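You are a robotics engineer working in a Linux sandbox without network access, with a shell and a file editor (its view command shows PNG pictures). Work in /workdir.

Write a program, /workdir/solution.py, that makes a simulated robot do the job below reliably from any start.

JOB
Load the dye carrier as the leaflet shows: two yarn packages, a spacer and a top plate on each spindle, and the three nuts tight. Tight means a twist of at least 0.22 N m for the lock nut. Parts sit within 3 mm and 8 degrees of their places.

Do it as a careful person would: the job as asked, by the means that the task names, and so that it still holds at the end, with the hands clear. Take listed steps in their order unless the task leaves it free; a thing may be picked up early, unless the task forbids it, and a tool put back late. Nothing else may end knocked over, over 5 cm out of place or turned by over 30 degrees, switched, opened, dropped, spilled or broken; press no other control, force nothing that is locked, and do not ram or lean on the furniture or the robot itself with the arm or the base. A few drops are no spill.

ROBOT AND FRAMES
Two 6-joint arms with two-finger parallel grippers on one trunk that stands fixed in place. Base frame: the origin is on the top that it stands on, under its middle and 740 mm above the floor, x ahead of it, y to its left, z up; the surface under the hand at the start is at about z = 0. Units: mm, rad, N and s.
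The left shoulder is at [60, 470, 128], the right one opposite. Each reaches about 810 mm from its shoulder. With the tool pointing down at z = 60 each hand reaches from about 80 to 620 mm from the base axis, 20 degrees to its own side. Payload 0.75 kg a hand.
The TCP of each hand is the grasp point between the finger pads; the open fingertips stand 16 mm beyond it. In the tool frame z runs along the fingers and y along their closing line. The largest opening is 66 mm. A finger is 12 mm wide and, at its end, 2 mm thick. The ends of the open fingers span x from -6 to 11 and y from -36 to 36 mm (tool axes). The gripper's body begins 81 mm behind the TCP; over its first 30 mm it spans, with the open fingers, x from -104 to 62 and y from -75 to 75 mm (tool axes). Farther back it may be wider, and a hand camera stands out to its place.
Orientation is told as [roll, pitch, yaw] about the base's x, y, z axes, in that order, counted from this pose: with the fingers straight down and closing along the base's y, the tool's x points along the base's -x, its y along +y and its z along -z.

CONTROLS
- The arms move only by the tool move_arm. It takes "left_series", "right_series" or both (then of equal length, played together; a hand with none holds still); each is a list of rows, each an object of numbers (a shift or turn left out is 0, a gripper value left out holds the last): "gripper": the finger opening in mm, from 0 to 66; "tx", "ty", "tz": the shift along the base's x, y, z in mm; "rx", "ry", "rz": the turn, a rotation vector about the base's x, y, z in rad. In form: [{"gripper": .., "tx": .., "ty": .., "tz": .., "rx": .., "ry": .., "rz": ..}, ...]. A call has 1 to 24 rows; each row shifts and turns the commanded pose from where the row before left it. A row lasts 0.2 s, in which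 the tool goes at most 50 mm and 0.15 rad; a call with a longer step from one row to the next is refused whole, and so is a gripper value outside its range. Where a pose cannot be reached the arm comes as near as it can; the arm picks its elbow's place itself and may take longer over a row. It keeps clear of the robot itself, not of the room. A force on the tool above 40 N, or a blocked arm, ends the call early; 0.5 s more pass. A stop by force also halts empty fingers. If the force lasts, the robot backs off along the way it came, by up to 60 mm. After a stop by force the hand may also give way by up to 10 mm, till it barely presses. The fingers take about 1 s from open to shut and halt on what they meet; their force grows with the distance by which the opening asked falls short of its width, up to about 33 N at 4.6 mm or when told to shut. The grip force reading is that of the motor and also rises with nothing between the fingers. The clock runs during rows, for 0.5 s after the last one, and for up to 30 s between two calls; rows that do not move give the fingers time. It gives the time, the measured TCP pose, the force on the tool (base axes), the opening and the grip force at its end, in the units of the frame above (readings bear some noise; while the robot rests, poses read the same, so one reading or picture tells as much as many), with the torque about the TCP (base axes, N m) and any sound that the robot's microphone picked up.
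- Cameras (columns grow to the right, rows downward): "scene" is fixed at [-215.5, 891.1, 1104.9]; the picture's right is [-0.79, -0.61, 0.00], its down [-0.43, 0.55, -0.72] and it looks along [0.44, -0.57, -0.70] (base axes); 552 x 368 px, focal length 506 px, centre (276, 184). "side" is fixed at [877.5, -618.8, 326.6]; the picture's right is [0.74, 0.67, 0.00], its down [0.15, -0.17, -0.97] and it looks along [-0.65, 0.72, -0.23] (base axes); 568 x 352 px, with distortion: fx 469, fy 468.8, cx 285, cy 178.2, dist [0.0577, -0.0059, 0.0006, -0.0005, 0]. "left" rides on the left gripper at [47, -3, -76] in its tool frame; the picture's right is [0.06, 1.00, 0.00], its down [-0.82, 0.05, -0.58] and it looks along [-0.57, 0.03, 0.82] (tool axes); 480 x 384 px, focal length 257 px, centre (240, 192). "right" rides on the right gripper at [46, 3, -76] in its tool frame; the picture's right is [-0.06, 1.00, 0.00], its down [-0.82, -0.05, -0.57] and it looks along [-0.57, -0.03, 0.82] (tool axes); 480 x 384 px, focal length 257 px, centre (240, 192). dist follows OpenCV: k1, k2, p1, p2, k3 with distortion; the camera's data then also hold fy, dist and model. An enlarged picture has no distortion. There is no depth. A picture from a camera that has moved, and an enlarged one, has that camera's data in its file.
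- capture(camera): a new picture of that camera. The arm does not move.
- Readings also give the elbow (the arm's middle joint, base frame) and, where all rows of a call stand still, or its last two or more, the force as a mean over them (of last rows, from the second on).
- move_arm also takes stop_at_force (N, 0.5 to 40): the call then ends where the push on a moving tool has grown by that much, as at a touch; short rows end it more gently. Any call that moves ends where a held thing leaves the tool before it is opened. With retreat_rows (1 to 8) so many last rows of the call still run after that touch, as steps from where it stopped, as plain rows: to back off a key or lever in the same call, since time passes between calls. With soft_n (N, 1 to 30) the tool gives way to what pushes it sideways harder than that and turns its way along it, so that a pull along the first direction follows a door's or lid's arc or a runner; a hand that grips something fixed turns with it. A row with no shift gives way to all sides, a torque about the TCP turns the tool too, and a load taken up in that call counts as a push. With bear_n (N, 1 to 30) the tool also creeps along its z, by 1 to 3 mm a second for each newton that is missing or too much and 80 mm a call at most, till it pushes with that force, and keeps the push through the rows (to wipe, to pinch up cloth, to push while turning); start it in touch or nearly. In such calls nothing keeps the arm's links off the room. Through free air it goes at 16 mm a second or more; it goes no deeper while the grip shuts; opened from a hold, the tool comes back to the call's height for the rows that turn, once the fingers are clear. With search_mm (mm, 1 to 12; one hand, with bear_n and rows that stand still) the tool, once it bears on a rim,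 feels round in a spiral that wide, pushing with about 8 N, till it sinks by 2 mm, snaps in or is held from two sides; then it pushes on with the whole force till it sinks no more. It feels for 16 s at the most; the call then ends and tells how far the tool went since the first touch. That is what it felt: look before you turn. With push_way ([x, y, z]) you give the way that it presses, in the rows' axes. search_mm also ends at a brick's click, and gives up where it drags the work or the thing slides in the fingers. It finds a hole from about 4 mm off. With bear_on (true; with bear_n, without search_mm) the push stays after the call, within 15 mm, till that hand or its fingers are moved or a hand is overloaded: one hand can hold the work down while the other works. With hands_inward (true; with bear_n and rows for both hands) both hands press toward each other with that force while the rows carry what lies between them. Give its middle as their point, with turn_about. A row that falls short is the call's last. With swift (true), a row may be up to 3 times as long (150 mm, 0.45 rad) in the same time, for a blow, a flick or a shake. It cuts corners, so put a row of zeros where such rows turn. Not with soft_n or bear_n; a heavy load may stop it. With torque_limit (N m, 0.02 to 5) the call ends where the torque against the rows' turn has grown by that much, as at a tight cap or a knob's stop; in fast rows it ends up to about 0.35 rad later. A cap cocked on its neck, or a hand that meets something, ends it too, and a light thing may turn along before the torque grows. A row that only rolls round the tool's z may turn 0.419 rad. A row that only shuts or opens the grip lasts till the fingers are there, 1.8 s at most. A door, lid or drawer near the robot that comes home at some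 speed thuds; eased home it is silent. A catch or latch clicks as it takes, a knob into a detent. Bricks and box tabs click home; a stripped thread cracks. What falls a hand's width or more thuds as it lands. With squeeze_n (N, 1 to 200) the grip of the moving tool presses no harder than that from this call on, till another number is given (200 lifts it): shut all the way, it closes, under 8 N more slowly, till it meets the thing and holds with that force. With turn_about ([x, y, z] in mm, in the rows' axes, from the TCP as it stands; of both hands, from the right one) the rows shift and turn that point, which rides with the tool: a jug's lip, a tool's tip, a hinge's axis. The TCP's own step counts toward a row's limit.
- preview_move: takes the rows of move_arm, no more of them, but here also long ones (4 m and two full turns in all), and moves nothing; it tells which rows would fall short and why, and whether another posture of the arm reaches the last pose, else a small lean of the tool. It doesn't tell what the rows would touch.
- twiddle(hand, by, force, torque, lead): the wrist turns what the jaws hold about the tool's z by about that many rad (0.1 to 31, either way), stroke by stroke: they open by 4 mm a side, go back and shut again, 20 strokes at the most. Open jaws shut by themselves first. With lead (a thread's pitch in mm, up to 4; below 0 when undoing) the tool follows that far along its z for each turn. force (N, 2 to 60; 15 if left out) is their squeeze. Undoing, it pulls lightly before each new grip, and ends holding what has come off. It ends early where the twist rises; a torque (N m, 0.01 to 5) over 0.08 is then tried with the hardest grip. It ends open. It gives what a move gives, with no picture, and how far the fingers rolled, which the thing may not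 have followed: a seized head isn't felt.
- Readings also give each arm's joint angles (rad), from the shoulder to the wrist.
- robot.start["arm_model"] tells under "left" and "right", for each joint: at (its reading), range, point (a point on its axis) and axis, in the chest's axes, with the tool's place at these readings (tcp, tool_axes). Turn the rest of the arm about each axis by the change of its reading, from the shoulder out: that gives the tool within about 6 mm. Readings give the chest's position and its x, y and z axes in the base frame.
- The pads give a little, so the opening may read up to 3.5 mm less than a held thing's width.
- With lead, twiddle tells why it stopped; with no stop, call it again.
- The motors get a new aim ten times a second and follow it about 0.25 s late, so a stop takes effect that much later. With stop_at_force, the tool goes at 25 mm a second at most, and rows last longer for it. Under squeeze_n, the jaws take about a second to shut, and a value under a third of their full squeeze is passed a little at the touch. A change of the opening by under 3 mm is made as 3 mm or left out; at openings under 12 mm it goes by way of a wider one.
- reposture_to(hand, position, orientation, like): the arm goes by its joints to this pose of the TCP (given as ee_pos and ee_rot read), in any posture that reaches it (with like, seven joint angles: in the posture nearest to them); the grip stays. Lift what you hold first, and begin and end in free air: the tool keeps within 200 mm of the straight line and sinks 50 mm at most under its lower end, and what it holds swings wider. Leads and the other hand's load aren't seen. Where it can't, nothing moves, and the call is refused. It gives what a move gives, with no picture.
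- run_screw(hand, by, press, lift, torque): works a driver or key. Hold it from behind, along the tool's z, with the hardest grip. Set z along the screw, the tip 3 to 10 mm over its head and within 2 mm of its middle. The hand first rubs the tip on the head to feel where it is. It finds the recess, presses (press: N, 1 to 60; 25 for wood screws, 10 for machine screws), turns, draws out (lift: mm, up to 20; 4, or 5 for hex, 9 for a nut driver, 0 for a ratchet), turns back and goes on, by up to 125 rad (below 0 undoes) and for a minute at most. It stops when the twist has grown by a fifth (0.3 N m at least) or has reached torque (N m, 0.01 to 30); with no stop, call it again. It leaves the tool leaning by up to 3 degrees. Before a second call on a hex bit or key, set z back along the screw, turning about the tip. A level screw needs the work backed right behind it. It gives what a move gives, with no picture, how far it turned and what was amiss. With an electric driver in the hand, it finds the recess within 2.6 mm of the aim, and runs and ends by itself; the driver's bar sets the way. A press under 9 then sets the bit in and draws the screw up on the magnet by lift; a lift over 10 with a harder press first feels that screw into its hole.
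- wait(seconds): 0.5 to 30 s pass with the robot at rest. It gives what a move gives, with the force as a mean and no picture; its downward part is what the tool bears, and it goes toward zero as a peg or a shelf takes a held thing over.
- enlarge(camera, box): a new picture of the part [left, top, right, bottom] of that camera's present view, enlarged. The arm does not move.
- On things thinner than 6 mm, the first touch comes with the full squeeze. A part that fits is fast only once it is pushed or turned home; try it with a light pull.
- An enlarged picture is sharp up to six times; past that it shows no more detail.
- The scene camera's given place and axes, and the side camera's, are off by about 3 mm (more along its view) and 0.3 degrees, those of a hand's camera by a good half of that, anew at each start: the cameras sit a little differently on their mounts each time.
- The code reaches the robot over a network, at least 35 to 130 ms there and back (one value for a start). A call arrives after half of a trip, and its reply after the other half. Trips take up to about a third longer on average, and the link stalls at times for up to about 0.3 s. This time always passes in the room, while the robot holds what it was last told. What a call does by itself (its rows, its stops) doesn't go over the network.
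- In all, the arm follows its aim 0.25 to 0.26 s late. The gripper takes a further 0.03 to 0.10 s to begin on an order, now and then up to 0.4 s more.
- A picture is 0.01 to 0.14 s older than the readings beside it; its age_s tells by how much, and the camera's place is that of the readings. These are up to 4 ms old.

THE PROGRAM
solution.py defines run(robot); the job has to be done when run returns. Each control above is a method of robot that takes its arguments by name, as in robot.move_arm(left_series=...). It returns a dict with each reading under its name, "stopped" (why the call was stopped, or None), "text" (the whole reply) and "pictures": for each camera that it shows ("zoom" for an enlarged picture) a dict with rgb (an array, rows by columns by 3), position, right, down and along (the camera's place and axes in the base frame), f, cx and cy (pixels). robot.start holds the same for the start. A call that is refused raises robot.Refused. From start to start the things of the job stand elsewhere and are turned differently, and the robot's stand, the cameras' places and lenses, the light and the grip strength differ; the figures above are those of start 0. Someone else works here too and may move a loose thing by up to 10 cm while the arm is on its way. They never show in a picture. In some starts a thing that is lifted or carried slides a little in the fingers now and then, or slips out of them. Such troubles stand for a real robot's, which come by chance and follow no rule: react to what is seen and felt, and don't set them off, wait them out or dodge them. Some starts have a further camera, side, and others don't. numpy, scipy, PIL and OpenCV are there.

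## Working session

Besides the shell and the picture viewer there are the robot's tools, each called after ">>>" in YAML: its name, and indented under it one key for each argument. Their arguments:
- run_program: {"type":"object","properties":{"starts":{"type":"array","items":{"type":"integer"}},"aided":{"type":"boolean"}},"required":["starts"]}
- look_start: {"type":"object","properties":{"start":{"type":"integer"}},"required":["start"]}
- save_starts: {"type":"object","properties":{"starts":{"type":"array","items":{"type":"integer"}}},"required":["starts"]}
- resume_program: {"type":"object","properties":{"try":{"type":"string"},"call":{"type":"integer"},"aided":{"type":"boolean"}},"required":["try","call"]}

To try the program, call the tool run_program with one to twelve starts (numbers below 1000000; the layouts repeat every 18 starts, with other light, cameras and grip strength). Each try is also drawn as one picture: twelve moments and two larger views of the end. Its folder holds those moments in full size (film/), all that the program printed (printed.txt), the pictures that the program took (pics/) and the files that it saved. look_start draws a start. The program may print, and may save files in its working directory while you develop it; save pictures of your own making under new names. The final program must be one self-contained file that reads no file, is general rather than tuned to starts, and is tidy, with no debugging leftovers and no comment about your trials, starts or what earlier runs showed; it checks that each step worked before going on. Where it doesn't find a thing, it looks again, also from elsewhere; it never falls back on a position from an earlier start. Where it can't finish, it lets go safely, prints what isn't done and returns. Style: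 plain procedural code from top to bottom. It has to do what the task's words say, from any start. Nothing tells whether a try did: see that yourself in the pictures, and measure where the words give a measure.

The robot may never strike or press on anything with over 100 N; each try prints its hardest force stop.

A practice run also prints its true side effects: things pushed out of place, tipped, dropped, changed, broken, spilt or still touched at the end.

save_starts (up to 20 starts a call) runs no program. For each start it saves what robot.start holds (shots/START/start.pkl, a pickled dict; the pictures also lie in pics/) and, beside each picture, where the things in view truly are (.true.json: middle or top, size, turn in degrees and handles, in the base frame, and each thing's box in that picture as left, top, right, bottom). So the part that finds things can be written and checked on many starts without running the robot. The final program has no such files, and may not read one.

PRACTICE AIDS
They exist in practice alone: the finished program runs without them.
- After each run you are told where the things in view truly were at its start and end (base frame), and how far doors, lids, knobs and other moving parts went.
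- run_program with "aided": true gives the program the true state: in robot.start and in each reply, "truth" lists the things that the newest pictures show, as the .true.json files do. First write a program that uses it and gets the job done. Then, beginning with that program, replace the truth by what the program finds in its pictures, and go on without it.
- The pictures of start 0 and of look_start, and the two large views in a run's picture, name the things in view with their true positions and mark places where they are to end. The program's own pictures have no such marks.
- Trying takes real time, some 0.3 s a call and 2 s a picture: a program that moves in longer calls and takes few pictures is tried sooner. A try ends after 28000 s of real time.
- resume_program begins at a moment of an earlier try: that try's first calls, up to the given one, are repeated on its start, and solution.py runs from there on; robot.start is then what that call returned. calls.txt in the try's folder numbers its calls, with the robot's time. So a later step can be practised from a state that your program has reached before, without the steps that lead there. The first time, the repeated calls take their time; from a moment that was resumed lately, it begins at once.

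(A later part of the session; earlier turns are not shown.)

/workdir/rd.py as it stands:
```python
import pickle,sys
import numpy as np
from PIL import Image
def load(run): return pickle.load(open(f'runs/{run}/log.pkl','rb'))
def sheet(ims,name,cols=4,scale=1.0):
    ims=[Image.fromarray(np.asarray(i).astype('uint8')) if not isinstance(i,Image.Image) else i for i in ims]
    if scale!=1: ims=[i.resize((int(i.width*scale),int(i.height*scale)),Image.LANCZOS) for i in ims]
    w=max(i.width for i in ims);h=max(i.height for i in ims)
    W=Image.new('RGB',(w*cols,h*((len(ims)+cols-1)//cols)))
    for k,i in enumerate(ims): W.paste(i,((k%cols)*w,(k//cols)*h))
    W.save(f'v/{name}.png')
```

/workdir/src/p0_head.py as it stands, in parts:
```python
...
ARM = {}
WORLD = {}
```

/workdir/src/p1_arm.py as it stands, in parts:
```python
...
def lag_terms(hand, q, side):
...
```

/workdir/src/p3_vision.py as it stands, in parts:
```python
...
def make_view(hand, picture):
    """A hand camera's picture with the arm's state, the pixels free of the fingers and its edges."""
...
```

```bash
cd /workdir; grep -v "refit\|travel\|seen" runs/014_start18/printed.txt | cut -c1-150 | head -330
```

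```text
 38  42 cal (array([-1.18,  0.  ,  0.18,  2.92, -1.05,  0.42]), array([ 3.07,  0.55, -0.08]), np.float64(0.00018406267952515498)) (array([ 1.56,  0.45
 38  42 carrier (array([330.47,  46.15,   0.  ]), np.float64(0.13582004863878527)) 138 1431
 38  42 LOAD cotton 0 14.32 left [403.85 218.72  65.05] 30.00 4.97
 44  78   at [-2.23 -0.31 -0.92]
 45  79   at [ 2.59  1.4  -0.32]
 46  81   width 51.90
 48  83  pick done
 48  83  release 12.51 -1.53 131
 53  88   tip [ 0.19 -0.11  0.14] 0.62 1.00
 53  88   miss [ 0.57 -0.06  4.09] 0.45
 54  90   entry [-1.58 -0.84  0.4 ] [ 5.3 -4.8  1. ]
 55  90   entry [-1.98 -0.53 -0.52]
 56  94   low [ 0.61  0.57 -0.11] [3.  0.5 2.8] 51.90
 59  97   carrier [-0.27 -0.29  0.  ] -0.20 0.47
 59  97 LOAD cotton 1 13.87 left [360.68 389.96  64.91] 30.00 0.65
 65 112   at [0.54 0.66 0.45]
 66 114   width 51.90
 68 116  pick done
 68 116  release 10.70 -0.84 131
 73 120   tip [0.22 0.54 0.87] 0.66 1.00
 73 120   miss [ 0.55 -1.26  2.97] 0.42
 76 122   tip [ 0.16 -0.11 -0.5 ] 0.63 0.86
 76 122   miss [-1.72 -0.94  5.94] 0.22
 79 124   tip [-0.03 -0.24  0.47] 0.61 1.00
 79 124   miss [-0.18  0.13  5.42] 0.19
 80 126   entry [ 0.48  0.33 -0.59] [ 0.3 -1.9  2.9]
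 81 126   entry [-0.46  0.04 -0.05]
 82 130   low [ 0.01 -0.07  0.02] [ 0.9 -0.9  2.3] 51.90
 85 132   carrier [ 0.17 -0.19  0.  ] -0.02 0.44
 85 132 LOAD cotton 2 14.66 left [179.98 334.92  61.27] 30.00 2.75
 92 149   at [-0.27 -0.53 -0.55]
 93 151   width 51.90
 95 153  pick done
 95 153  release 9.45 -0.92 126
100 160   tip [0. 0. 0.] 0.00 0.00
120 183 again [330.38  46.11   0.  ] 0.14 0.51
121 190  release 9.45 -0.92 126
125 194   tip [0. 0. 0.] 0.00 0.00
145 217 again [330.27  46.02   0.  ] 0.14 0.48
146 225  release 9.45 -0.92 126
150 229   tip [0. 0. 0.] 0.00 0.00
170 251 again [330.61  46.2    0.  ] 0.14 0.48
171 260  release 9.45 -0.92 126
175 264   tip [0. 0. 0.] 0.00 0.00
195 288 again [330.62  46.14   0.  ] 0.14 0.48
196 295  release 9.45 -0.92 126
200 300   tip [0. 0. 0.] 0.00 0.00
220 324 again [330.48  46.09   0.  ] 0.14 0.51
263 381 again [330.69  46.01   0.  ] 0.14 0.45
263 381 LOAD cotton 2 13.68 left [163.37 225.64  59.88] 30.00 5.76
263 381 refused left [130.53 251.96 127.9 ] it found no way there; nothing moved
263 381  pick again
263 381 LOAD cotton 2 14.07 left [163.37 225.64  59.88] 30.00 1.83
270 430   at [0.14 0.32 0.31]
271 432   width 52.20
273 433  pick done
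273 433  release 10.70 -0.92 131
273 433 refused left [307.74  -1.66 318.41] it found no way there; nothing moved
273 433  release 13.14 -1.86 131
278 449   tip [-0.73  0.29  0.1 ] 0.63 1.00
278 449   miss [-0.56  0.43 -2.53] 1.03
279 452   entry [-1.4   0.51 -1.76] [ 5.6 -6.3  2.9]
280 452   entry [-1.37  1.18 -2.24]
281 455   low [0.1  0.03 5.96] [ 2.8 -1.4  2.9] 52.20
284 458   carrier [0.37 0.08 0.  ] -0.31 0.45
284 458 LOAD spacer 0 7.67 right [ 340.56 -131.8    14.94] 30.00 1.44
291 476   at [ 0.56 -0.29  1.57]
292 477   at [-0.17  0.29  0.81]
293 478   width 44.40
295 480  pick done
295 480  release 15.20 1.36 111
300 486   tip [-1.12  0.34 -1.19] 0.60 1.00
300 486   miss [ 1.82 -0.39  1.83] 1.38
303 488   tip [ 0.21 -0.09 -0.76] 0.60 0.85
303 488   miss [ 0.04 -1.53  2.51] 0.91
306 490   tip [-0.08  0.04 -1.29] 0.53 0.83
306 490   miss [0.59 1.68 9.74] 1.20
309 491   tip [-0.16 -0.09 -1.57] 0.54 0.65
309 491   miss [-0.97 -0.68 12.75] 0.32
312 493   tip [ 0.07  0.2  -0.69] 0.61 0.88
312 493   miss [-0.07 -1.29  2.26] 0.32
315 495   tip [-0.08 -0.34  0.04] 0.52 0.66
315 495   miss [-1.03 -0.33  8.18] 0.33
318 497   tip [-0.03  0.33 -0.67] 0.58 0.89
318 497   miss [ 1.29 -1.57  0.67] 1.22
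338 521 again [330.92  45.59   0.  ] 0.13 0.45
339 530  release 17.15 0.84 136
343 535   tip [-1.37  1.52 -2.29] 0.64 0.61
343 535   miss [ 1.11 -3.2   1.08] 3.42
346 537   tip [ 0.12 -0.34 -1.46] 0.59 0.73
346 537   miss [-1.05  1.03 14.2 ] 1.41
349 539   tip [-0.01  0.13 -0.74] 0.62 1.00
349 539   miss [-0.16 -0.91  6.97] 0.57
352 541   tip [-0.06 -0.21 -1.19] 0.58 1.00
352 541   miss [-0.62 -0.29  5.53] 0.37
353 544   entry [-1.24 -1.13 -3.8 ] [ 8.2 11.3  3.4]
354 544   entry [-1.34 -1.2  -3.69]
355 546   low [ 0.59  0.62 20.27] [4.9 6.9 4.3] 44.10
358 549   carrier [ 0.1  -0.82  0.  ] 0.85 0.49
358 549 LOAD spacer 1 10.51 right [ 342.33 -212.48   15.17] 36.00 4.58
365 567   at [-1.1   0.22  0.39]
366 569   width 44.10
368 570  pick done
368 570  release 2.51 0.55 101
373 578   tip [1.03 0.42 0.16] 0.62 0.87
373 578   miss [-3.22 -1.48  5.49] 1.67
376 580   tip [-0.46  0.36 -0.58] 0.69 0.66
376 580   miss [-1.51  1.5   8.41] 1.19
379 582   tip [ 0.01 -0.23 -0.77] 0.64 0.55
379 582   miss [0.58 0.88 7.24] 1.39
382 584   tip [ 0.33 -0.25 -0.34] 0.70 0.81
382 584   miss [-0.24  0.11  5.3 ] 1.74
383 586   entry [-1.43  0.09 -0.53] [-0.1  1.9  2.6]
384 586   entry [-0.73 -0.15 -0.39]
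385 589   low [0.9  0.9  1.43] [0.1 0.8 4. ] 44.10
388 592   carrier [-0.78  0.02  0.  ] -0.34 0.50
388 592 LOAD spacer 2 7.01 right [ 301.   -296.33   15.19] 30.00 4.06
395 606   at [-2.3  -0.07 -0.92]
396 607   at [ 0.22  1.09 -0.16]
397 609   width 44.40
399 611  pick done
399 611  release 1.95 1.25 106
399 611 refused right [306.24 -24.7  300.1 ] it found no way there; nothing moved
399 611  release 4.27 0.45 106
404 621   tip [-13.37   1.46  -1.39] 0.77 0.26
404 621   miss [5.29 2.95 9.58] 3.08
407 623   tip [ 0.5   0.07 -1.99] 0.62 0.49
407 623   miss [-4.57  2.23 10.41] 1.97
410 624   tip [-0.33 -0.27 -1.1 ] 0.64 0.52
410 624   miss [-1.14  2.31 13.14] 0.16
413 626   tip [ 0.05  0.23 -0.4 ] 0.69 0.55
413 626   miss [-3.39  2.23  6.43] 1.76
416 628   tip [-0.41 -0.21  0.08] 0.65 0.90
416 628   miss [-2.26  0.31  7.49] 0.47
419 630   tip [ 0.08  0.11 -0.3 ] 0.62 0.86
419 630   miss [-0.79  0.37  5.43] 0.66
420 633   entry [-1.36  0.99  0.92] [0.7 0.6 2. ]
421 633   entry [-1.01  1.   -0.01]
422 636   low [1.28 0.28 0.79] [0.2 1.1 3. ] 44.10
425 639   carrier [ 6.08 -3.43  0.  ] -6.97 0.47
425 639 LOAD polyester 0 3.80 left [401.6  302.13  49.4 ] 30.00 5.11
432 652   at [1.05 0.24 2.21]
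433 653   at [-0.59  0.33 -0.85]
434 655   width 52.20
436 657  pick done
436 657  release 0.70 -1.10 145
441 661   tip [-0.11 -0.68  2.18] 0.44 0.93
441 661   miss [0.59 1.61 6.05] 0.22
444 663   tip [0.32 0.18 0.14] 0.61 0.98
444 663   miss [-1.32 -0.66  3.54] 0.18
447 665   tip [-0.36 -0.31  0.58] 0.57 1.00
447 665   miss [0.05 0.22 5.11] 0.08
448 668   entry [0.57 0.53 0.62] [ 1.8 -0.8  2.5]
449 668   entry [ 0.7   0.42 -0.54]
450 671   low [-0.06 -0.2   0.99] [-0.5 -1.   2. ] 52.20
453 674   carrier [0.13 0.42 0.  ] -0.28 0.45
453 674 LOAD polyester 1 3.95 left [247.47 241.01  49.66] 30.00 6.15
460 691   at [ 0.9  -1.57  0.36]
461 692   at [-0.01  0.08  0.9 ]
462 694   width 51.90
464 695  pick done
464 695  release 0.70 -0.84 145
469 700   tip [0.18 0.19 0.39] 0.67 1.00
469 700   miss [ 1.25 -0.06  3.62] 0.19
472 702   tip [0.19 0.26 1.73] 0.60 1.00
472 702   miss [ 0.38 -0.57  3.42] 0.24
473 705   entry [-0.3  -0.95  0.98] [-0.1 -0.5  2.7]
474 705   entry [ 0.79 -0.32  1.19]
475 708   low [ 0.03 -0.25  2.46] [1.8 2.4 4.2] 51.90
478 710   carrier [-0.06 -0.86  0.  ] -0.12 0.44
478 710 LOAD polyester 2 4.01 left [277.94 379.41  49.2 ] 30.00 0.26
484 719   at [ 0.79 -0.7   1.22]
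485 720   at [1.08 0.08 0.16]
486 722   width 51.90
488 723  pick done
488 723  release 0.70 -0.94 145
493 729   tip [-0.43  0.81 -0.54] 0.70 0.89
493 729   miss [2.41 0.15 6.83] 0.55
496 731   tip [-0.05 -0.14 -0.66] 0.71 0.93
496 731   miss [ 1.66 -0.65  2.54] 0.48
499 734   tip [ 0.15  0.1  -2.28] 0.66 0.67
499 734   miss [-2.7  -0.99  3.26] 0.94
502 735   tip [-0.08  0.06 -1.33] 0.73 0.86
502 735   miss [1.71 1.07 2.7 ] 0.66
505 737   tip [ 0.02 -0.11 -0.83] 0.67 0.97
505 737   miss [1.7  0.5  3.89] 0.32
508 739   tip [ 0.41 -0.08  0.08] 0.62 1.00
508 739   miss [-0.33  0.12  5.2 ] 0.18
509 742   entry [-1.62 -0.69  1.  ] [ 1.  -2.8  1.9]
510 742   entry [-1.56 -0.9   0.8 ]
511 745   low [1.24 0.67 5.61] [2.4 0.3 3.6] 51.90
514 747   carrier [-0.25 -0.12  0.  ] 0.01 0.44
514 747 LOAD plate 0 3.16 right [ 422.12 -130.79   19.68] 30.00 0.13
521 763   at [-1.81  0.76 -0.51]
522 764   at [2.33 0.06 1.65]
523 765   width 22.80
525 767  pick done
525 767  release 0.70 0.84 159
530 772   tip [-0.65  0.82 -0.58] 0.60 0.85
530 772   miss [-1.6  -1.44  1.54] 1.49
533 774   tip [ 0.22 -0.02 -1.29] 0.54 0.85
533 774   miss [-1.88  0.14  5.31] 0.25
536 776   tip [ 0.95 -1.61  1.06] 0.37 1.00
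536 776   miss [ 1.45 -1.3   6.22] 0.64
539 778   tip [-1.15  1.78 -0.68] 0.58 0.95
539 778   miss [ 1.78 -1.16  5.13] 0.21
542 780   tip [-0.13 -0.06 -0.32] 0.57 1.00
542 780   miss [-0.36  0.05  5.13] 1.67
543 783   entry [-0.4   0.76  0.8 ] [6.3 7.7 1.2]
544 783   entry [-0.43  0.95  1.27]
545 785   low [ 0.51  0.02 -0.29] [ 0.2 -1.2  7.4] 22.50
548 788   carrier [-0.65 -1.57  0.  ] 0.97 0.51
548 788 LOAD plate 1 3.54 right [ 424.61 -210.67   19.16] 30.00 6.15
555 800   at [-1.33 -0.41 -0.82]
556 801   at [ 0.7   0.39 -0.06]
557 802   width 22.80
559 804  pick done
559 804  release 0.70 1.01 159
564 809   tip [ 1.    0.87 -1.63] 0.46 0.64
564 809   miss [-3.08  0.2   7.93] 1.50
567 811   tip [-0.23  0.18  0.05] 0.51 1.00
567 811   miss [ 0.99 -0.84  1.45] 1.10
570 813   tip [-0.1   0.05 -0.79] 0.52 0.93
570 813   miss [-1.   -1.62  6.26] 0.77
573 815   tip [ 0.18 -0.27 -1.87] 0.49 1.00
573 815   miss [-0.61  0.75  9.13] 0.42
576 817   tip [-0.02  0.13 -0.03] 0.49 1.00
576 817   miss [-0.61  0.12  7.68] 0.54
577 820   entry [ 0.87  0.88 -0.85] [ 3.6 10.   2.2]
578 820   entry [ 1.18  0.26 -0.81]
579 822   low [ 0.45  0.01 11.28] [1.2 5.  6.1] 22.80
582 824   carrier [-0.48 -0.4   0.  ] 0.04 0.57
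582 824 LOAD plate 2 6.03 right [ 426.06 -290.78   19.07] 30.00 4.84
589 837   at [-0.9   0.16 -0.13]
590 838   width 23.10
592 840  pick done
592 840  release 0.70 1.28 159
597 849   tip [ 0.18 -0.72  1.1 ] 0.40 1.00
597 849   miss [-0.3  -0.92 -0.54] 0.71
600 852   tip [ 0.02  1.39 -0.95] 0.58 1.00
600 852   miss [-0.49 -1.16  8.14] 0.41
603 853   tip [-0.05 -0.14 -0.74] 0.56 1.00
603 853   miss [ 1.4  -0.83  3.93] 0.95
606 855   tip [ 0.08  0.07 -1.06] 0.53 1.00
606 855   miss [ 0.59 -0.24  6.89] 0.57
607 858   entry [ 1.22 -1.28  0.19] [0.2 2.  2.8]
608 858   entry [ 0.65 -1.32 -0.7 ]
609 860   low [-1.38  0.44  2.47] [0.5 4.2 2.2] 22.80
612 863   carrier [0.9  0.01 0.  ] -0.12 0.53
612 863 LOAD nut 0 3.45 right [ 174.92 -286.8    15.29] 30.00 0.26
612 863 refused right [ 143.66 -304.98   96.65] it found no way there; nothing moved
612 863  pick again
612 863 LOAD nut 0 3.86 right [ 251.6  -230.87   20.73] 30.00 0.00
618 879   at [-0.56  0.59  1.19]
619 880   width 29.10
621 882  pick done
621 882  release 0.70 0.84 184
626 887   tip [-0.55  1.01  0.47] 0.21 0.50
646 914 again [322.73  43.32   0.  ] 0.02 0.42
647 929  release 0.70 0.84 184
651 933   tip [-0.61  1.45 -1.06] 0.61 0.63
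651 933   miss [-0.75 -1.57  7.27] 0.98
654 935   tip [-0.14 -0.04 -1.26] 0.70 0.44
654 935   miss [0.63 0.63 7.82] 0.33
655 938   entry [-0.24  0.66  1.59] [1.1 2.  1.9]
656 938   entry [ 0.27  1.15 -1.22]
659 940   carrier [-0.44 -1.06  0.  ] 0.62 0.48
659 940 LOAD nut 1 3.95 right [ 174.92 -286.8    15.29] 30.00 5.37
664 949 STOP right None t: 948.6
left_ee_pos: [246.6, 465.0, 264.8]
left_ee_rot: [-0.046, 0.0, 0.021]
left_ft_force: [1.1, 0.1, -0.7]
left_ft_torque: [-0.01, -0.04, -0.01]
left_gripper_width: 66.0
left_grip_force: 0.1
left_joint angles: [-0.021, -0.56, 0.0, 1.962, 0.045, 1.742, 0.007]
left_elbow: [-48.9, 468.0, 414.2]
righ
666 950 STOP right None t: 950.4
left_ee_pos: [246.6, 465.0, 264.9]
left_ee_rot: [-0.046, 0.0, 0.021]
left_ft_force: [1.7, -1.0, -0.7]
left_ft_torque: [-0.03, -0.04, -0.01]
left_gripper_width: 66.0
left_grip_force: 0.0
left_joint angles: [-0.021, -0.56, 0.0, 1.962, 0.045, 1.742, 0.007]
left_elbow: [-48.9, 468.0, 414.2]
rig
666 950   at [-7.19 15.92 58.49]
668 952 STOP right None t: 952.1
left_ee_pos: [246.6, 465.0, 265.0]
left_ee_rot: [-0.046, 0.0, 0.021]
left_ft_force: [1.3, 0.4, 0.0]
left_ft_torque: [0.06, 0.02, -0.03]
left_gripper_width: 66.0
left_grip_force: 0.1
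left_joint angles: [-0.021, -0.56, 0.0, 1.962, 0.045, 1.742, 0.007]
left_elbow: [-48.9, 468.0, 414.2]
right_e
668 952  pick again
668 952 LOAD nut 1 4.24 right [ 193.14 -143.98   13.54] 30.00 4.84
674 961   at [-1.03 -0.77  1.96]
675 962   at [-0.94 -0.26  2.12]
676 967   width 31.80
678 970  pick again
678 970 LOAD nut 1 3.08 right [ 194.65 -144.65   11.63] 30.00 0.79
678 970 refused right [ 163.73 -164.66   97.71] it found no way there; nothing moved
678 970  pick again
678 970 LOAD nut 1 4.72 right [ 175.64 -285.33   13.14] 30.00 3.80
685 986   at [0.76 0.68 1.4 ]
686 987   at [0.56 0.54 1.7 ]
687 988   width 29.10
689 990  pick done
689 990  release 0.70 1.36 184
694 997   tip [-0.64  0.91 -2.21] 0.17 0.61
714 1022 again [322.69  43.43   0.  ] 0.02 0.45
715 1036  release 8.80 1.35 184
719 1041   tip [-3.41  2.63 -1.11] 0.17 0.38
739 1064 again [322.65  43.43   0.  ] 0.02 0.43
740 1076  release 15.89 1.00 184
744 1081   tip [ 0.05 -3.21  0.19] 0.27 0.27
764 1103 again [323.    43.36   0.  ] 0.02 0.44
765 1115  release 0.70 1.35 184
769 1120   tip [-1.84  1.1  -1.54] 0.59 0.48
769 1120   miss [ 1.07 -1.06  6.78] 0.61
772 1121   tip [-0.1  -0.57 -0.4 ] 0.58 0.43
772 1121   miss [-1.12 -0.04  5.4 ] 0.16
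775 1123   tip [-0.23  0.66 -0.96] 0.63 0.47
775 1123   miss [ 1.14 -1.35  6.04] 0.28
778 1125   tip [ 0.22 -0.07 -1.51] 0.58 0.40
```

View /workdir/runs/014_start18/film.png

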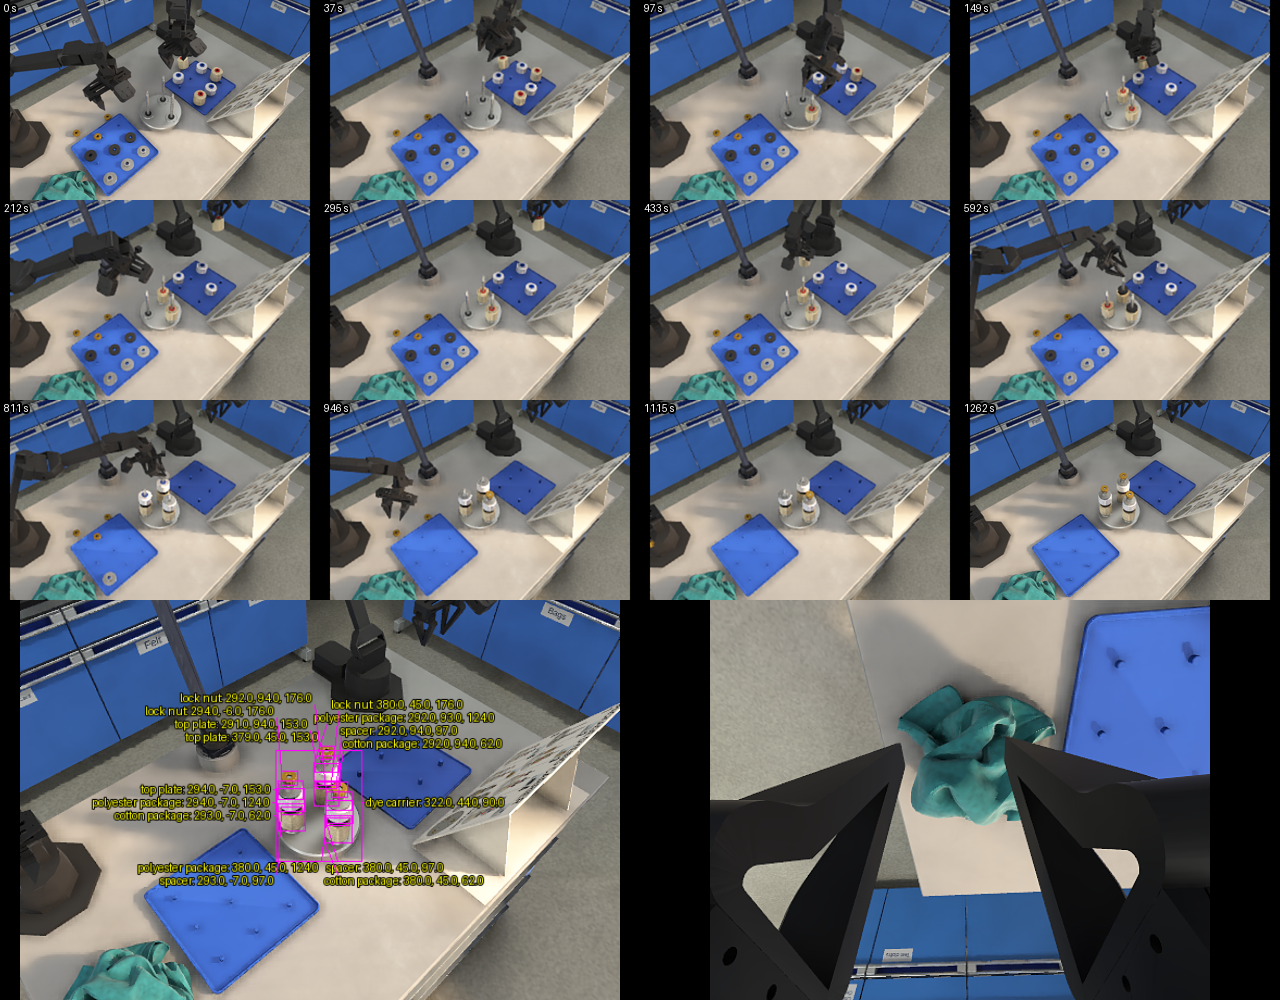

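```bash
cd /workdir; ls runs/014_start18; ls runs/014_start18/pics | wc -l; head -60 runs/014_start18/calls.txt | cut -c1-160; python3 - <<'E'
from rd import *
from collections import Counter
L=load('014_start18')
print(Counter((n,tuple(r.get('pictures',{}))) for n,k,r in L))
for i in (664,666,668): print(L[i][2]['text'][-700:]);print()
E
ls -la --time-style=full-iso runs/014_start18/pics | awk '{print $7,$9}' | sed -n '4p;40p;100p;200p;400p;600p'
```

```text
calls.txt
film
film.png
log.pkl
pics
printed.txt
solution.py
states.pkl
664
1 7.6 s reposture_to
2 9.0 s reposture_to
3 10.0 s wait
4 10.1 s capture
5 11.5 s reposture_to
6 12.5 s wait
7 12.6 s capture
8 13.9 s reposture_to
9 14.9 s wait
10 15.0 s capture
11 16.8 s reposture_to
12 17.9 s wait
13 17.9 s capture
14 19.6 s reposture_to
15 20.7 s wait
16 20.7 s capture
17 22.2 s reposture_to
18 23.3 s wait
19 23.3 s capture
20 26.3 s reposture_to
21 27.8 s reposture_to
22 28.8 s wait
23 28.9 s capture
24 30.3 s reposture_to
25 31.3 s wait
26 31.4 s capture
27 32.7 s reposture_to
28 33.8 s wait
29 33.8 s capture
30 35.7 s reposture_to
31 36.7 s wait
32 36.8 s capture
33 38.5 s reposture_to
34 39.6 s wait
35 39.6 s capture
36 41.2 s reposture_to
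37 42.2 s wait
38 42.3 s capture
39 73.7 s reposture_to
40 74.5 s move_arm
41 74.5 s capture
42 76.2 s move_arm
43 76.2 s capture
44 78.3 s move_arm
45 79.3 s move_arm
46 81.0 s move_arm
47 82.8 s move_arm
48 82.8 s capture
49 85.1 s reposture_to
50 86.5 s reposture_to
51 87.8 s move_arm
52 87.9 s capture
53 88.3 s enlarge
54 90.4 s move_arm
55 90.6 s capture
56 94.0 s move_arm
57 94.9 s move_arm
58 96.7 s move_arm
59 96.7 s capture
60 107.3 s reposture_to
Counter({('move_arm', ()): 240, ('reposture_to', ()): 213, ('capture', ('right',)): 146, ('capture', ('left',)): 108, ('wait', ()): 96, ('enlarge', ('zoom',)): 74, ('start', ('scene', 'right', 'left', 'side')): 1})
ft_joint angles: [-0.021, -0.56, 0.0, 1.962, 0.045, 1.742, 0.007]
left_elbow: [-48.9, 468.0, 414.2]
right_ee_pos: [157.8, -271.9, 78.1]
right_ee_rot: [0.187, 0.496, 2.231]
right_ft_force: [0.4, 0.9, 2.3]
right_ft_torque: [-0.13, 0.06, -0.06]
right_gripper_width: 66.0
right_grip_force: 0.1
right_joint angles: [1.339, 0.003, 0.0, 2.199, -0.255, 1.414, -0.745]
right_elbow: [74.0, -411.0, 428.0]
right hand out of reach, approached as far as the arm can: row 1 (row 1: the arm would meet the robot's body; short by 11.0 mm and 0.035 rad)
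right joints allow a turn about the tool's z of: [3.665, -0.175]
chest position: [0.1, -0.0, 128.2]
chest axes: [[1.0, 0.0, 0.0], [0.0, 1.0, 0.0], [0.0, 0.0, 1.0]]

ft_joint angles: [-0.021, -0.56, 0.0, 1.962, 0.045, 1.742, 0.007]
left_elbow: [-48.9, 468.0, 414.2]
right_ee_pos: [158.0, -272.6, 76.6]
right_ee_rot: [0.183, 0.496, 2.232]
right_ft_force: [0.7, 1.3, 1.3]
right_ft_torque: [-0.12, 0.02, -0.05]
right_gripper_width: 39.9
right_grip_force: 0.1
right_joint angles: [1.339, 0.003, 0.0, 2.204, -0.257, 1.405, -0.744]
right_elbow: [74.0, -411.0, 428.0]
right hand out of reach, approached as far as the arm can: row 2 (row 2: the arm would meet the robot's body; short by 16.0 mm and 0.035 rad)
right joints allow a turn about the tool's z of: [3.665, -0.175]
chest position: [0.1, -0.0, 128.2]
chest axes: [[1.0, 0.0, 0.0], [0.0, 1.0, 0.0], [0.0, 0.0, 1.0]]

left_joint angles: [-0.021, -0.56, 0.0, 1.962, 0.045, 1.742, 0.007]
left_elbow: [-48.9, 468.0, 414.2]
right_ee_pos: [157.9, -273.0, 76.6]
right_ee_rot: [0.185, 0.497, 2.232]
right_ft_force: [-0.2, -2.0, 0.5]
right_ft_torque: [0.17, -0.04, 0.01]
right_gripper_width: 50.1
right_grip_force: 0.0
right_joint angles: [1.339, 0.003, 0.0, 2.206, -0.257, 1.407, -0.744]
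right_elbow: [74.0, -411.0, 428.0]
right hand out of reach, approached as far as the arm can: row 1 (row 1: the arm would meet the robot's body; short by 19.0 mm and 0.017 rad)
right joints allow a turn about the tool's z of: [3.665, 0.0]
chest position: [0.1, -0.0, 128.2]
chest axes: [[1.0, 0.0, 0.0], [0.0, 1.0, 0.0], [0.0, 0.0, 1.0]]

00:00:00.000000000 000_left.json
00:00:00.000000000 057_left.json
00:00:00.000000000 156_right.json
00:00:00.000000000 334_right.json
00:00:00.000000000 574_right.json
00:00:00.000000000 845_right.json
```

```bash
cd /workdir; sed -n '/^ 85/,/^101/p' runs/014_start18/printed.txt | head -24 | cut -c1-160; cat >> dv.py <<'E'
import copy
def at(run,i,cache={}):
    """restore ARM/WORLD at capture i (or enlarge following) and give the view"""
    if run not in cache: cache[run]=(load(run),pickle.load(open(f'runs/{run}/states.pkl','rb')))
    L,S=cache[run];j=max(k for k in S if k<=i);a,w=copy.deepcopy(S[j])
    ARM.clear();ARM.update(a);WORLD.clear();WORLD.update(w)
    n,k,r=L[i];v=make_view(k['camera'],list(r['pictures'].values())[0]);v['call']=i
    v['truth']=r.get('truth');return v
def raw(run,i,cache={}):
    if run not in cache: cache[run]=load(run)
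    return list(cache[run][i][2]['pictures'].values())[0]['rgb']
E
python3 - <<'E'
from dv import *
R='014_start18'
sheet([raw(R,i) for i in (89,91,95,99,100,626,694,719,744)],'s',3,.85)
E
```

```text
 85 132   carrier [ 0.17 -0.19  0.  ] -0.02 0.44
 85 132   refit cotton [0.16 0.05 2.74] [0.06 0.02 1.  ] 0.46 True
 85 132 LOAD cotton 2 14.66 left [179.98 334.92  61.27] 30.00 2.75
 85 132 travel left 2 14.08
 89 146   refit cotton [0.61 0.05 0.  ] [-0.28 -0.01  0.96] 0.59 True
 91 147   refit cotton [-0.08  0.1  -0.41] [-0.28 -0.01  0.96] 0.56 True
 92 149   at [-0.27 -0.53 -0.55]
 93 151   width 51.90
 95 153   refit cotton [ 4.04 -1.19 -3.22] [-0.08 -0.05  1.  ] 0.57 True
 95 153  pick done
 95 153  release 9.45 -0.92 126
 95 153 travel left 2 16.42
 99 160   refit cotton [ 0.02 -0.48 -0.15] [ 0.01 -0.01  1.  ] 0.58 True
100 160   refit cotton [-0.06  0.04  0.14] [ 0. -0.  1.] 0.56 True
100 160   tip [0. 0. 0.] 0.00 0.00
100 160 travel left 2 15.84
102 167 travel right 1 114.34
105 169 travel right 1 119.48
108 172 travel right 1 179.53
111 174 travel right 1 123.92
114 177 travel right 1 129.58
117 180 travel right 1 114.89
120 183 again [330.38  46.11   0.  ] 0.14 0.51
120 183 travel right 1 103.08
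```

View /workdir/v/s.png

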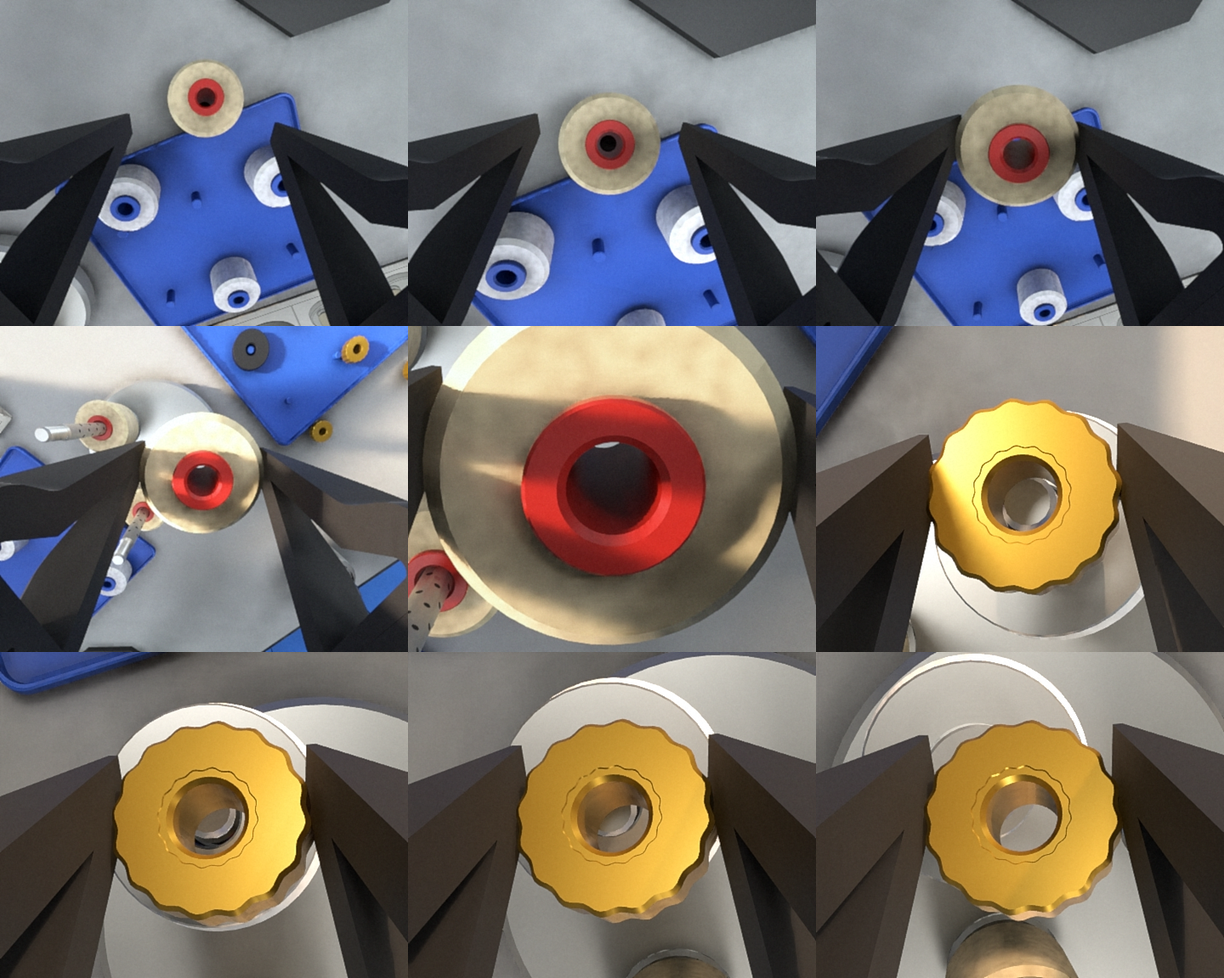

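```bash
cd /workdir; python3 - <<'E'
from dv import *
R='014_start18'
L=load(R);S=pickle.load(open(f'runs/{R}/states.pkl','rb'))
np.set_printoptions(precision=1)
prev=None
for i in sorted(S):
    if not (296<i<320 or 400<i<422 or 490<i<512 or 527<i<545): continue
    h=L[i][1]['camera'];a=S[i][0][h];ARM.update(S[i][0])
    pred=(lag_terms(h,a['joints'],a['side'])*a['lag']).sum(1)
    if prev is not None: print(i,h[0],'dcmd',(a['command']-prev['command'])*1e3,'dq',(a['joints']-prev['joints'])*1e3,'side',a['side'].astype(int),'q-c',(a['joints']-a['command'])*1e3,'err',(a['joints']-a['command']-pred)*1e3)
    prev=a
print(a['lag']*1e3)
E
```

```text
302 r dcmd [ 11.1  46.7 -54.4 -13.1  36.7  74.8] dq [ 4. -4.  0. -8.  8. 64.] side [ 1  1 -1 -1  1  1] q-c [ -3.8   1.5  46.1  -0.2 -16.8 -10. ] err [ -0.1  -6.8  22.7  -1.1 -11.2  -3.1]
305 r dcmd [ -1.  -45.6  17.4  11.  -25.8  13.4] dq [  0.  -9.   0.   7. -19.  18.] side [ 1 -1 -1  1 -1  1] q-c [ -2.8  38.1  28.7  -4.3 -10.   -5.4] err [ 0.9 -3.5  3.3  0.2 -8.9  0.9]
308 r dcmd [  1.   50.2 -29.9  -8.8  34.1 -10.2] dq [  0.   7. -28.  -4.  35.  -9.] side [ 1  1 -1 -1  1 -1] q-c [-3.9 -5.1 30.6  0.5 -9.2 -4.2] err [-0.1 -7.3  3.3 -0.3 -0.2 -1.9]
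311 r dcmd [ -9.3  -6.8  45.2   9.3 -23.6  -0.9] dq [ -2.   2.  30.   5. -19.   0.] side [-1  1  1  1 -1 -1] q-c [ 3.4  3.7 15.4 -3.9 -4.5 -3.4] err [ 0.   1.5  6.8  0.5 -1.9 -1. ]
314 r dcmd [ 10.4  16.5 -57.8 -11.7  31.4   9.7] dq [  4.   2. -26.  -5.  17.   7.] side [ 1  1 -1 -1  1  1] q-c [ -3.  -10.8  47.2   2.8 -18.9  -6.1] err [ 0.4 -7.7 10.6  1.2 -5.6  0.6]
317 r dcmd [ -8.1  -5.7  38.4   2.2 -20.4  10.9] dq [-6. 16. -5.  0.  6. 12.] side [-1  1  1 -1 -1  1] q-c [-1.  10.9  3.8  0.6  7.4 -5. ] err [-4.5  9.  -5.2 -1.   7.4  1.1]
403 r dcmd [  318.5  -525.3   867.4  -693.2  -393.7 -5067.1] dq [  316.  -491.   857.  -693.  -391. -5070.] side [ 1 -1  1  1 -1  1] q-c [-3.5 45.2 -6.6  0.8 10.2 -7.9] err [ 6.8 -1.2 -2.8  5.2 -2.2  0.8]
406 r dcmd [ 32.  -10.9  29.3 -50.2  -3.    8.1] dq [ 32. -17.  34. -45. -11.   9.] side [ 1 -1  1 -1 -1  1] q-c [-3.5 39.1 -1.9  6.   2.1 -7. ] err [  4.1  -4.5   1.2   5.3 -10.2   1. ]
409 r dcmd [ -9.1  40.2 -30.8   3.9  15.3 -38. ] dq [ -6.   3. -15.   3.  11. -37.] side [-1  1 -1 -1  1 -1] q-c [-0.4  2.  13.8  5.1 -2.2 -6. ] err [ 0.5 -5.  -1.5  4.4 -2.9 -1.6]
412 r dcmd [  9.   -1.3  33.9 -15.1 -16.6  41.8] dq [  7.   0.  21. -15. -12.  45.] side [ 1  1  1 -1 -1  1] q-c [-2.4  3.3  0.9  5.2  2.4 -2.8] err [ 5.  -2.3  2.9  2.6 -4.5  3.5]
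415 r dcmd [ -8.8   2.2 -25.2  10.4  17.2 -45. ] dq [ -3.   2.  -9.   7.  13. -38.] side [-1  1 -1  1  1 -1] q-c [ 3.4  3.1 17.1  1.8 -1.9  4.1] err [ 2.4 -1.7  0.4  1.  -0.3  4.1]
418 r dcmd [  1.3   0.3  25.  -15.  -15.6  25.3] dq [  0.   2.   7. -13.  -8.  21.] side [-1  1  1 -1 -1  1] q-c [ 2.2  4.8 -1.   3.8  5.8 -0.2] err [ 1.1 -0.   0.6  0.4 -0.6  2.6]
421 r dcmd [  1.1  10.6  43.5 -19.3 -45.   38.4] dq [  0.   8.  44. -17. -49.  31.] side [-1  1  1 -1 -1  1] q-c [ 1.   2.2 -0.5  6.1  1.7 -7.5] err [ 0.  -2.6  1.2  2.7 -4.6 -4.7]
492 l dcmd [-2394.2    39.8  -269.1   603.2   149.4  4928.1] dq [-2396.    42.  -267.   600.   150.  4935.] side [ 1  1  1 -1 -1  1] q-c [-0.8  4.4  1.7  2.9  2.3 -0.7] err [ 1.6  0.9 -1.6  0.6  2.5  2.2]
495 l dcmd [ -9.8 -35.5  18.4   8.5 -15.9  -6.6] dq [ -4.   0.  17.   4. -17.   0.] side [-1 -1  1  1 -1 -1] q-c [ 5.  39.9  0.2 -1.6  1.2  6. ] err [ 0.6  5.1 -1.7  0.9  0.9  1.1]
498 l dcmd [-0.4 -4.  -0.3 -7.3  9.8 -4.8] dq [ -2.  -1.   2. -12.   3.  -2.] side [-1 -1  1 -1  1 -1] q-c [ 3.4 42.9  2.6 -6.4 -5.6  8.8] err [-0.9  4.9  0.6 -5.8  0.4  2.3]
501 l dcmd [  7.3  -4.5   2.4   8.1 -11.3   3.5] dq [ 6.  0.  0.  8.  0. -5.] side [ 1 -1  1  1 -1 -1] q-c [ 2.  47.4  0.2 -6.5  5.7  0.3] err [ 4.2  6.  -1.8 -1.   3.3 -6.2]
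504 l dcmd [-7.  -2.2 -1.3  0.4 -0.1  3.4] dq [-2. -4.  0.  0. -3.  5.] side [-1 -1  1  1 -1  1] q-c [ 7.  45.6  1.5 -6.9  2.8  1.9] err [ 1.5  2.9 -0.4 -1.5  0.3  3.2]
507 l dcmd [ -2.5  -2.   -1.4   0.6   1.6 -12.6] dq [-4. -3.  0.  4.  0. -5.] side [-1 -1  1  1 -1 -1] q-c [ 5.5 44.6  2.9 -3.5  1.2  9.5] err [-0.   1.3  1.   1.1 -1.3  1.6]
510 l dcmd [ -0.   34.3  56.    4.8 -57.7  -5.9] dq [ -3.  -2.  59.   5. -62. -16.] side [-1  1  1  1 -1 -1] q-c [ 2.5  8.4  5.9 -3.3 -3.  -0.7] err [-3.  -3.7  4.   1.4 -5.5 -8.5]
529 r dcmd [ 2163.    241.2  -417.6  -129.2   120.7 -5755. ] dq [ 2161.   281.  -422.  -126.   126. -5751.] side [ 1 -1  1 -1 -1  1] q-c [ 0.5 48.2  1.5 -0.   2.3  3.3] err [ 3.2  0.5  3.9 -1.5 -2.6  3.6]
532 r dcmd [  2.9 -12.5  18.1  -5.7 -29.   12.5] dq [  1.  -9.  12.  -3. -17.   2.] side [ 1 -1  1 -1 -1  1] q-c [-1.4 51.7 -4.5  2.6 14.3 -7.2] err [ 1.3  2.5 -1.2  0.7  5.8 -4. ]
535 r dcmd [ -9.7  45.  -33.7   8.6  25.5  -3.3] dq [-10.   2. -14.   9.  10.  -2.] side [-1  1 -1  1  1  1] q-c [-1.7  8.7 15.2  3.  -1.2 -5.9] err [-2.6 -1.9  1.1  3.1 -0.4 -2.8]
538 r dcmd [  8.4 -48.6  41.1  -8.7 -33.4   9.3] dq [  3.  -4.  17.  -6. -19.   5.] side [ 1 -1  1 -1 -1  1] q-c [ -7.1  53.3  -8.9   5.7  13.2 -10.2] err [-1.4  3.  -3.7  1.7  3.1 -4.1]
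541 r dcmd [  2.6  43.9 -30.9  -0.   21.6   6.4] dq [ 6. -1.  0. -1.  0. 14.] side [ 1  1 -1 -1  1  1] q-c [-3.7  8.4 22.   4.7 -8.4 -2.6] err [ 1.2 -1.9  5.6  0.6 -5.2  2.2]
544 r dcmd [  1.2 -45.3  88.4  -2.9 -75.2  10. ] dq [  1.   0.  53.  -4. -51.   4.] side [ 1 -1  1 -1 -1  1] q-c [ -4.   53.8 -13.4   3.6  15.9  -8.6] err [  1.    4.1 -10.2  -0.5   7.6  -3.8]
[[-2.1  0.   2.8]
 [19.3  0.  19.6]
 [ 4.5  0.   9.8]
 [ 2.   0.1  1.8]
 [ 1.2  0.   5.7]
 [-2.2  0.   2.6]]
```

```bash
cd /workdir; sed -n '/^388/,/^404/p' runs/014_start18/printed.txt | head -24 | cut -c1-160; python3 - <<'E'
from dv import *
R='014_start18'
L=load(R)
last=None
for i,(n,k,r) in enumerate(L):
    for t in r.get('truth',[]):
        if 'carrier' in t['name'] and (t['centre'],t['yaw'])!=last:
            last=(t['centre'],t['yaw']);print(i,n,last)
for i in list(range(386,404))+[271,272,273,274]:
    n,k,r=L[i];h='right' if i>300 else 'left';print(i,n,r.get('t'),r.get(h+'_ee_pos'),r.get(h+'_joint angles'),r.get(h+'_ft_force'),r.get('stopped'))
print(L[400][2]['text'][-500:])
print(L[0][2]['arm_model']['right']['range'])
E
grep -n refus runs/014_start18/calls.txt | head; sed -n 398,406p runs/014_start18/calls.txt
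```

```text
388 592   carrier [-0.78  0.02  0.  ] -0.34 0.50
388 592   refit spacer [-0.25  0.48  1.03] [0.01 0.02 1.  ] 0.54 True
388 592 LOAD spacer 2 7.01 right [ 301.   -296.33   15.19] 30.00 4.06
388 592 travel right 2 16.56
392 603   refit spacer [-0.16  0.52 -0.65] [0.08 0.06 1.  ] 0.59 True
394 604   refit spacer [ 0.28  0.26 -0.05] [0.07 0.11 0.99] 0.53 True
395 606   at [-2.3  -0.07 -0.92]
396 607   at [ 0.22  1.09 -0.16]
397 609   width 44.40
399 611   refit spacer [-0.05 -2.39  0.33] [ 0.03 -0.02  1.  ] 0.61 True
399 611  pick done
399 611  release 1.95 1.25 106
399 611 travel right 2 19.05
399 611 refused right [306.24 -24.7  300.1 ] it found no way there; nothing moved
399 611  release 4.27 0.45 106
399 611 travel right 2 13.97
403 621   refit spacer [-0.09 -1.04 -0.49] [ 0.04 -0.03  1.  ] 0.65 True
404 621   refit spacer [-0.1  -0.22  0.36] [ 0.04 -0.03  1.  ] 0.56 True
0 start ([330.0, 46.0, 90.0], -82.0)
401 reposture_to ([323.0, 45.0, 90.0], -88.0)
402 move_arm ([322.0, 44.0, 90.0], -89.0)
386 move_arm 590.4 [297.3, 78.1, 103.0] [1.314, 0.581, 0.0, 1.29, -0.646, 0.855, -2.135] [0.6, -0.6, 1.1] None
387 move_arm 592.3 [296.9, 79.4, 212.1] [1.311, 0.515, 0.0, 1.033, -0.515, 1.11, -2.367] [-0.9, -1.9, -4.0] None
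388 capture None None None None None
389 reposture_to 600.2 [326.1, -266.4, 232.5] [0.675, 0.298, 0.0, 1.267, -0.042, 2.161, -0.243] [6.0, 3.9, 1.4] None
390 reposture_to 601.4 [324.2, -265.0, 100.1] [0.677, 0.394, 0.0, 1.576, -0.028, 1.768, -0.197] [1.3, 1.3, 2.4] None
391 move_arm 602.6 [323.2, -265.6, 97.1] [0.677, 0.394, 0.0, 1.587, -0.028, 1.758, -0.197] [1.1, 1.7, 2.0] None
392 capture None None None None None
393 move_arm 604.2 [297.3, -289.9, 52.0] [0.675, 0.384, 0.0, 1.791, -0.04, 1.593, -0.18] [1.1, 0.9, 1.8] None
394 capture None None None None None
395 move_arm 606.5 [295.4, -291.7, 24.9] [0.693, 0.457, 0.0, 1.798, -0.068, 1.553, -0.14] [-1.0, -1.7, 1.8] None
396 move_arm 607.4 [298.3, -290.3, 25.3] [0.693, 0.457, 0.0, 1.791, -0.072, 1.552, -0.138] [-4.4, -3.0, 0.9] None
397 move_arm 608.9 [299.7, -290.5, 25.1] [0.691, 0.457, 0.0, 1.787, -0.072, 1.55, -0.134] [-3.5, -3.9, 1.6] None
398 move_arm 610.7 [299.7, -292.0, 97.0] [0.686, 0.325, 0.0, 1.723, -0.072, 1.744, -0.166] [-1.3, -0.6, -3.7] None
399 capture None None None None None
400 reposture_to 616.8 [319.5, -282.8, 259.2] [0.682, 0.202, 0.0, 1.293, -0.112, 2.161, -0.255] [-0.7, -0.5, -3.2] None
401 reposture_to 619.0 [317.9, -28.5, 188.3] [1.203, 0.269, 0.0, 1.454, -0.487, 1.073, -2.096] [8.6, 1.2, 2.1] None
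402 move_arm 620.6 [296.6, -16.9, 200.9] [1.239, 0.232, 0.0, 1.47, -0.461, 1.037, -2.07] [1.3, 6.0, 0.8] None
403 capture None None None None None
271 move_arm 431.5 [158.7, 224.1, 54.8] [1.19, 0.229, 0.0, 1.983, -0.002, 1.463, -0.072] [-0.5, 0.1, 5.2] None
272 move_arm 433.3 [158.1, 224.4, 125.5] [1.19, 0.106, 0.0, 1.881, 0.002, 1.682, -0.084] [-1.3, 1.2, -5.3] None
273 capture None None None None None
274 reposture_to 445.5 [169.9, 202.1, 300.0] [1.189, 0.04, 0.0, 1.33, -0.014, 2.162, -0.124] [0.8, 0.0, -3.3] None

left_joint angles: [-0.024, -0.543, 0.0, 1.967, 0.049, 1.738, 0.005]
left_elbow: [-44.1, 467.2, 416.0]
right_ee_pos: [319.5, -282.8, 259.2]
right_ee_rot: [0.017, 0.526, 0.904]
right_ft_force: [-0.7, -0.5, -3.2]
right_ft_torque: [0.1, -0.12, 0.0]
right_gripper_width: 44.4
right_grip_force: 33.0
right_joint angles: [0.682, 0.202, 0.0, 1.293, -0.112, 2.161, -0.255]
right_elbow: [152.0, -394.8, 409.9]
chest position: [0.1, -0.0, 128.2]
chest axes: [[1.0, 0.0, 0.0], [0.0, 1.0, 0.0], [0.0, 0.0, 1.0]]
[[-3.05433, 3.05433], [-1.81514, 1.22173], [0.0, 0.0], [0.03491, 3.10669], [-3.05433, 3.05433], [-1.8326, 2.19911], [-3.05433, 3.05433]]
398 610.7 s move_arm
399 610.7 s capture
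400 616.8 s reposture_to
401 619.0 s reposture_to
402 620.6 s move_arm
403 620.6 s capture
404 620.9 s enlarge
405 622.6 s move_arm
406 622.6 s capture
```

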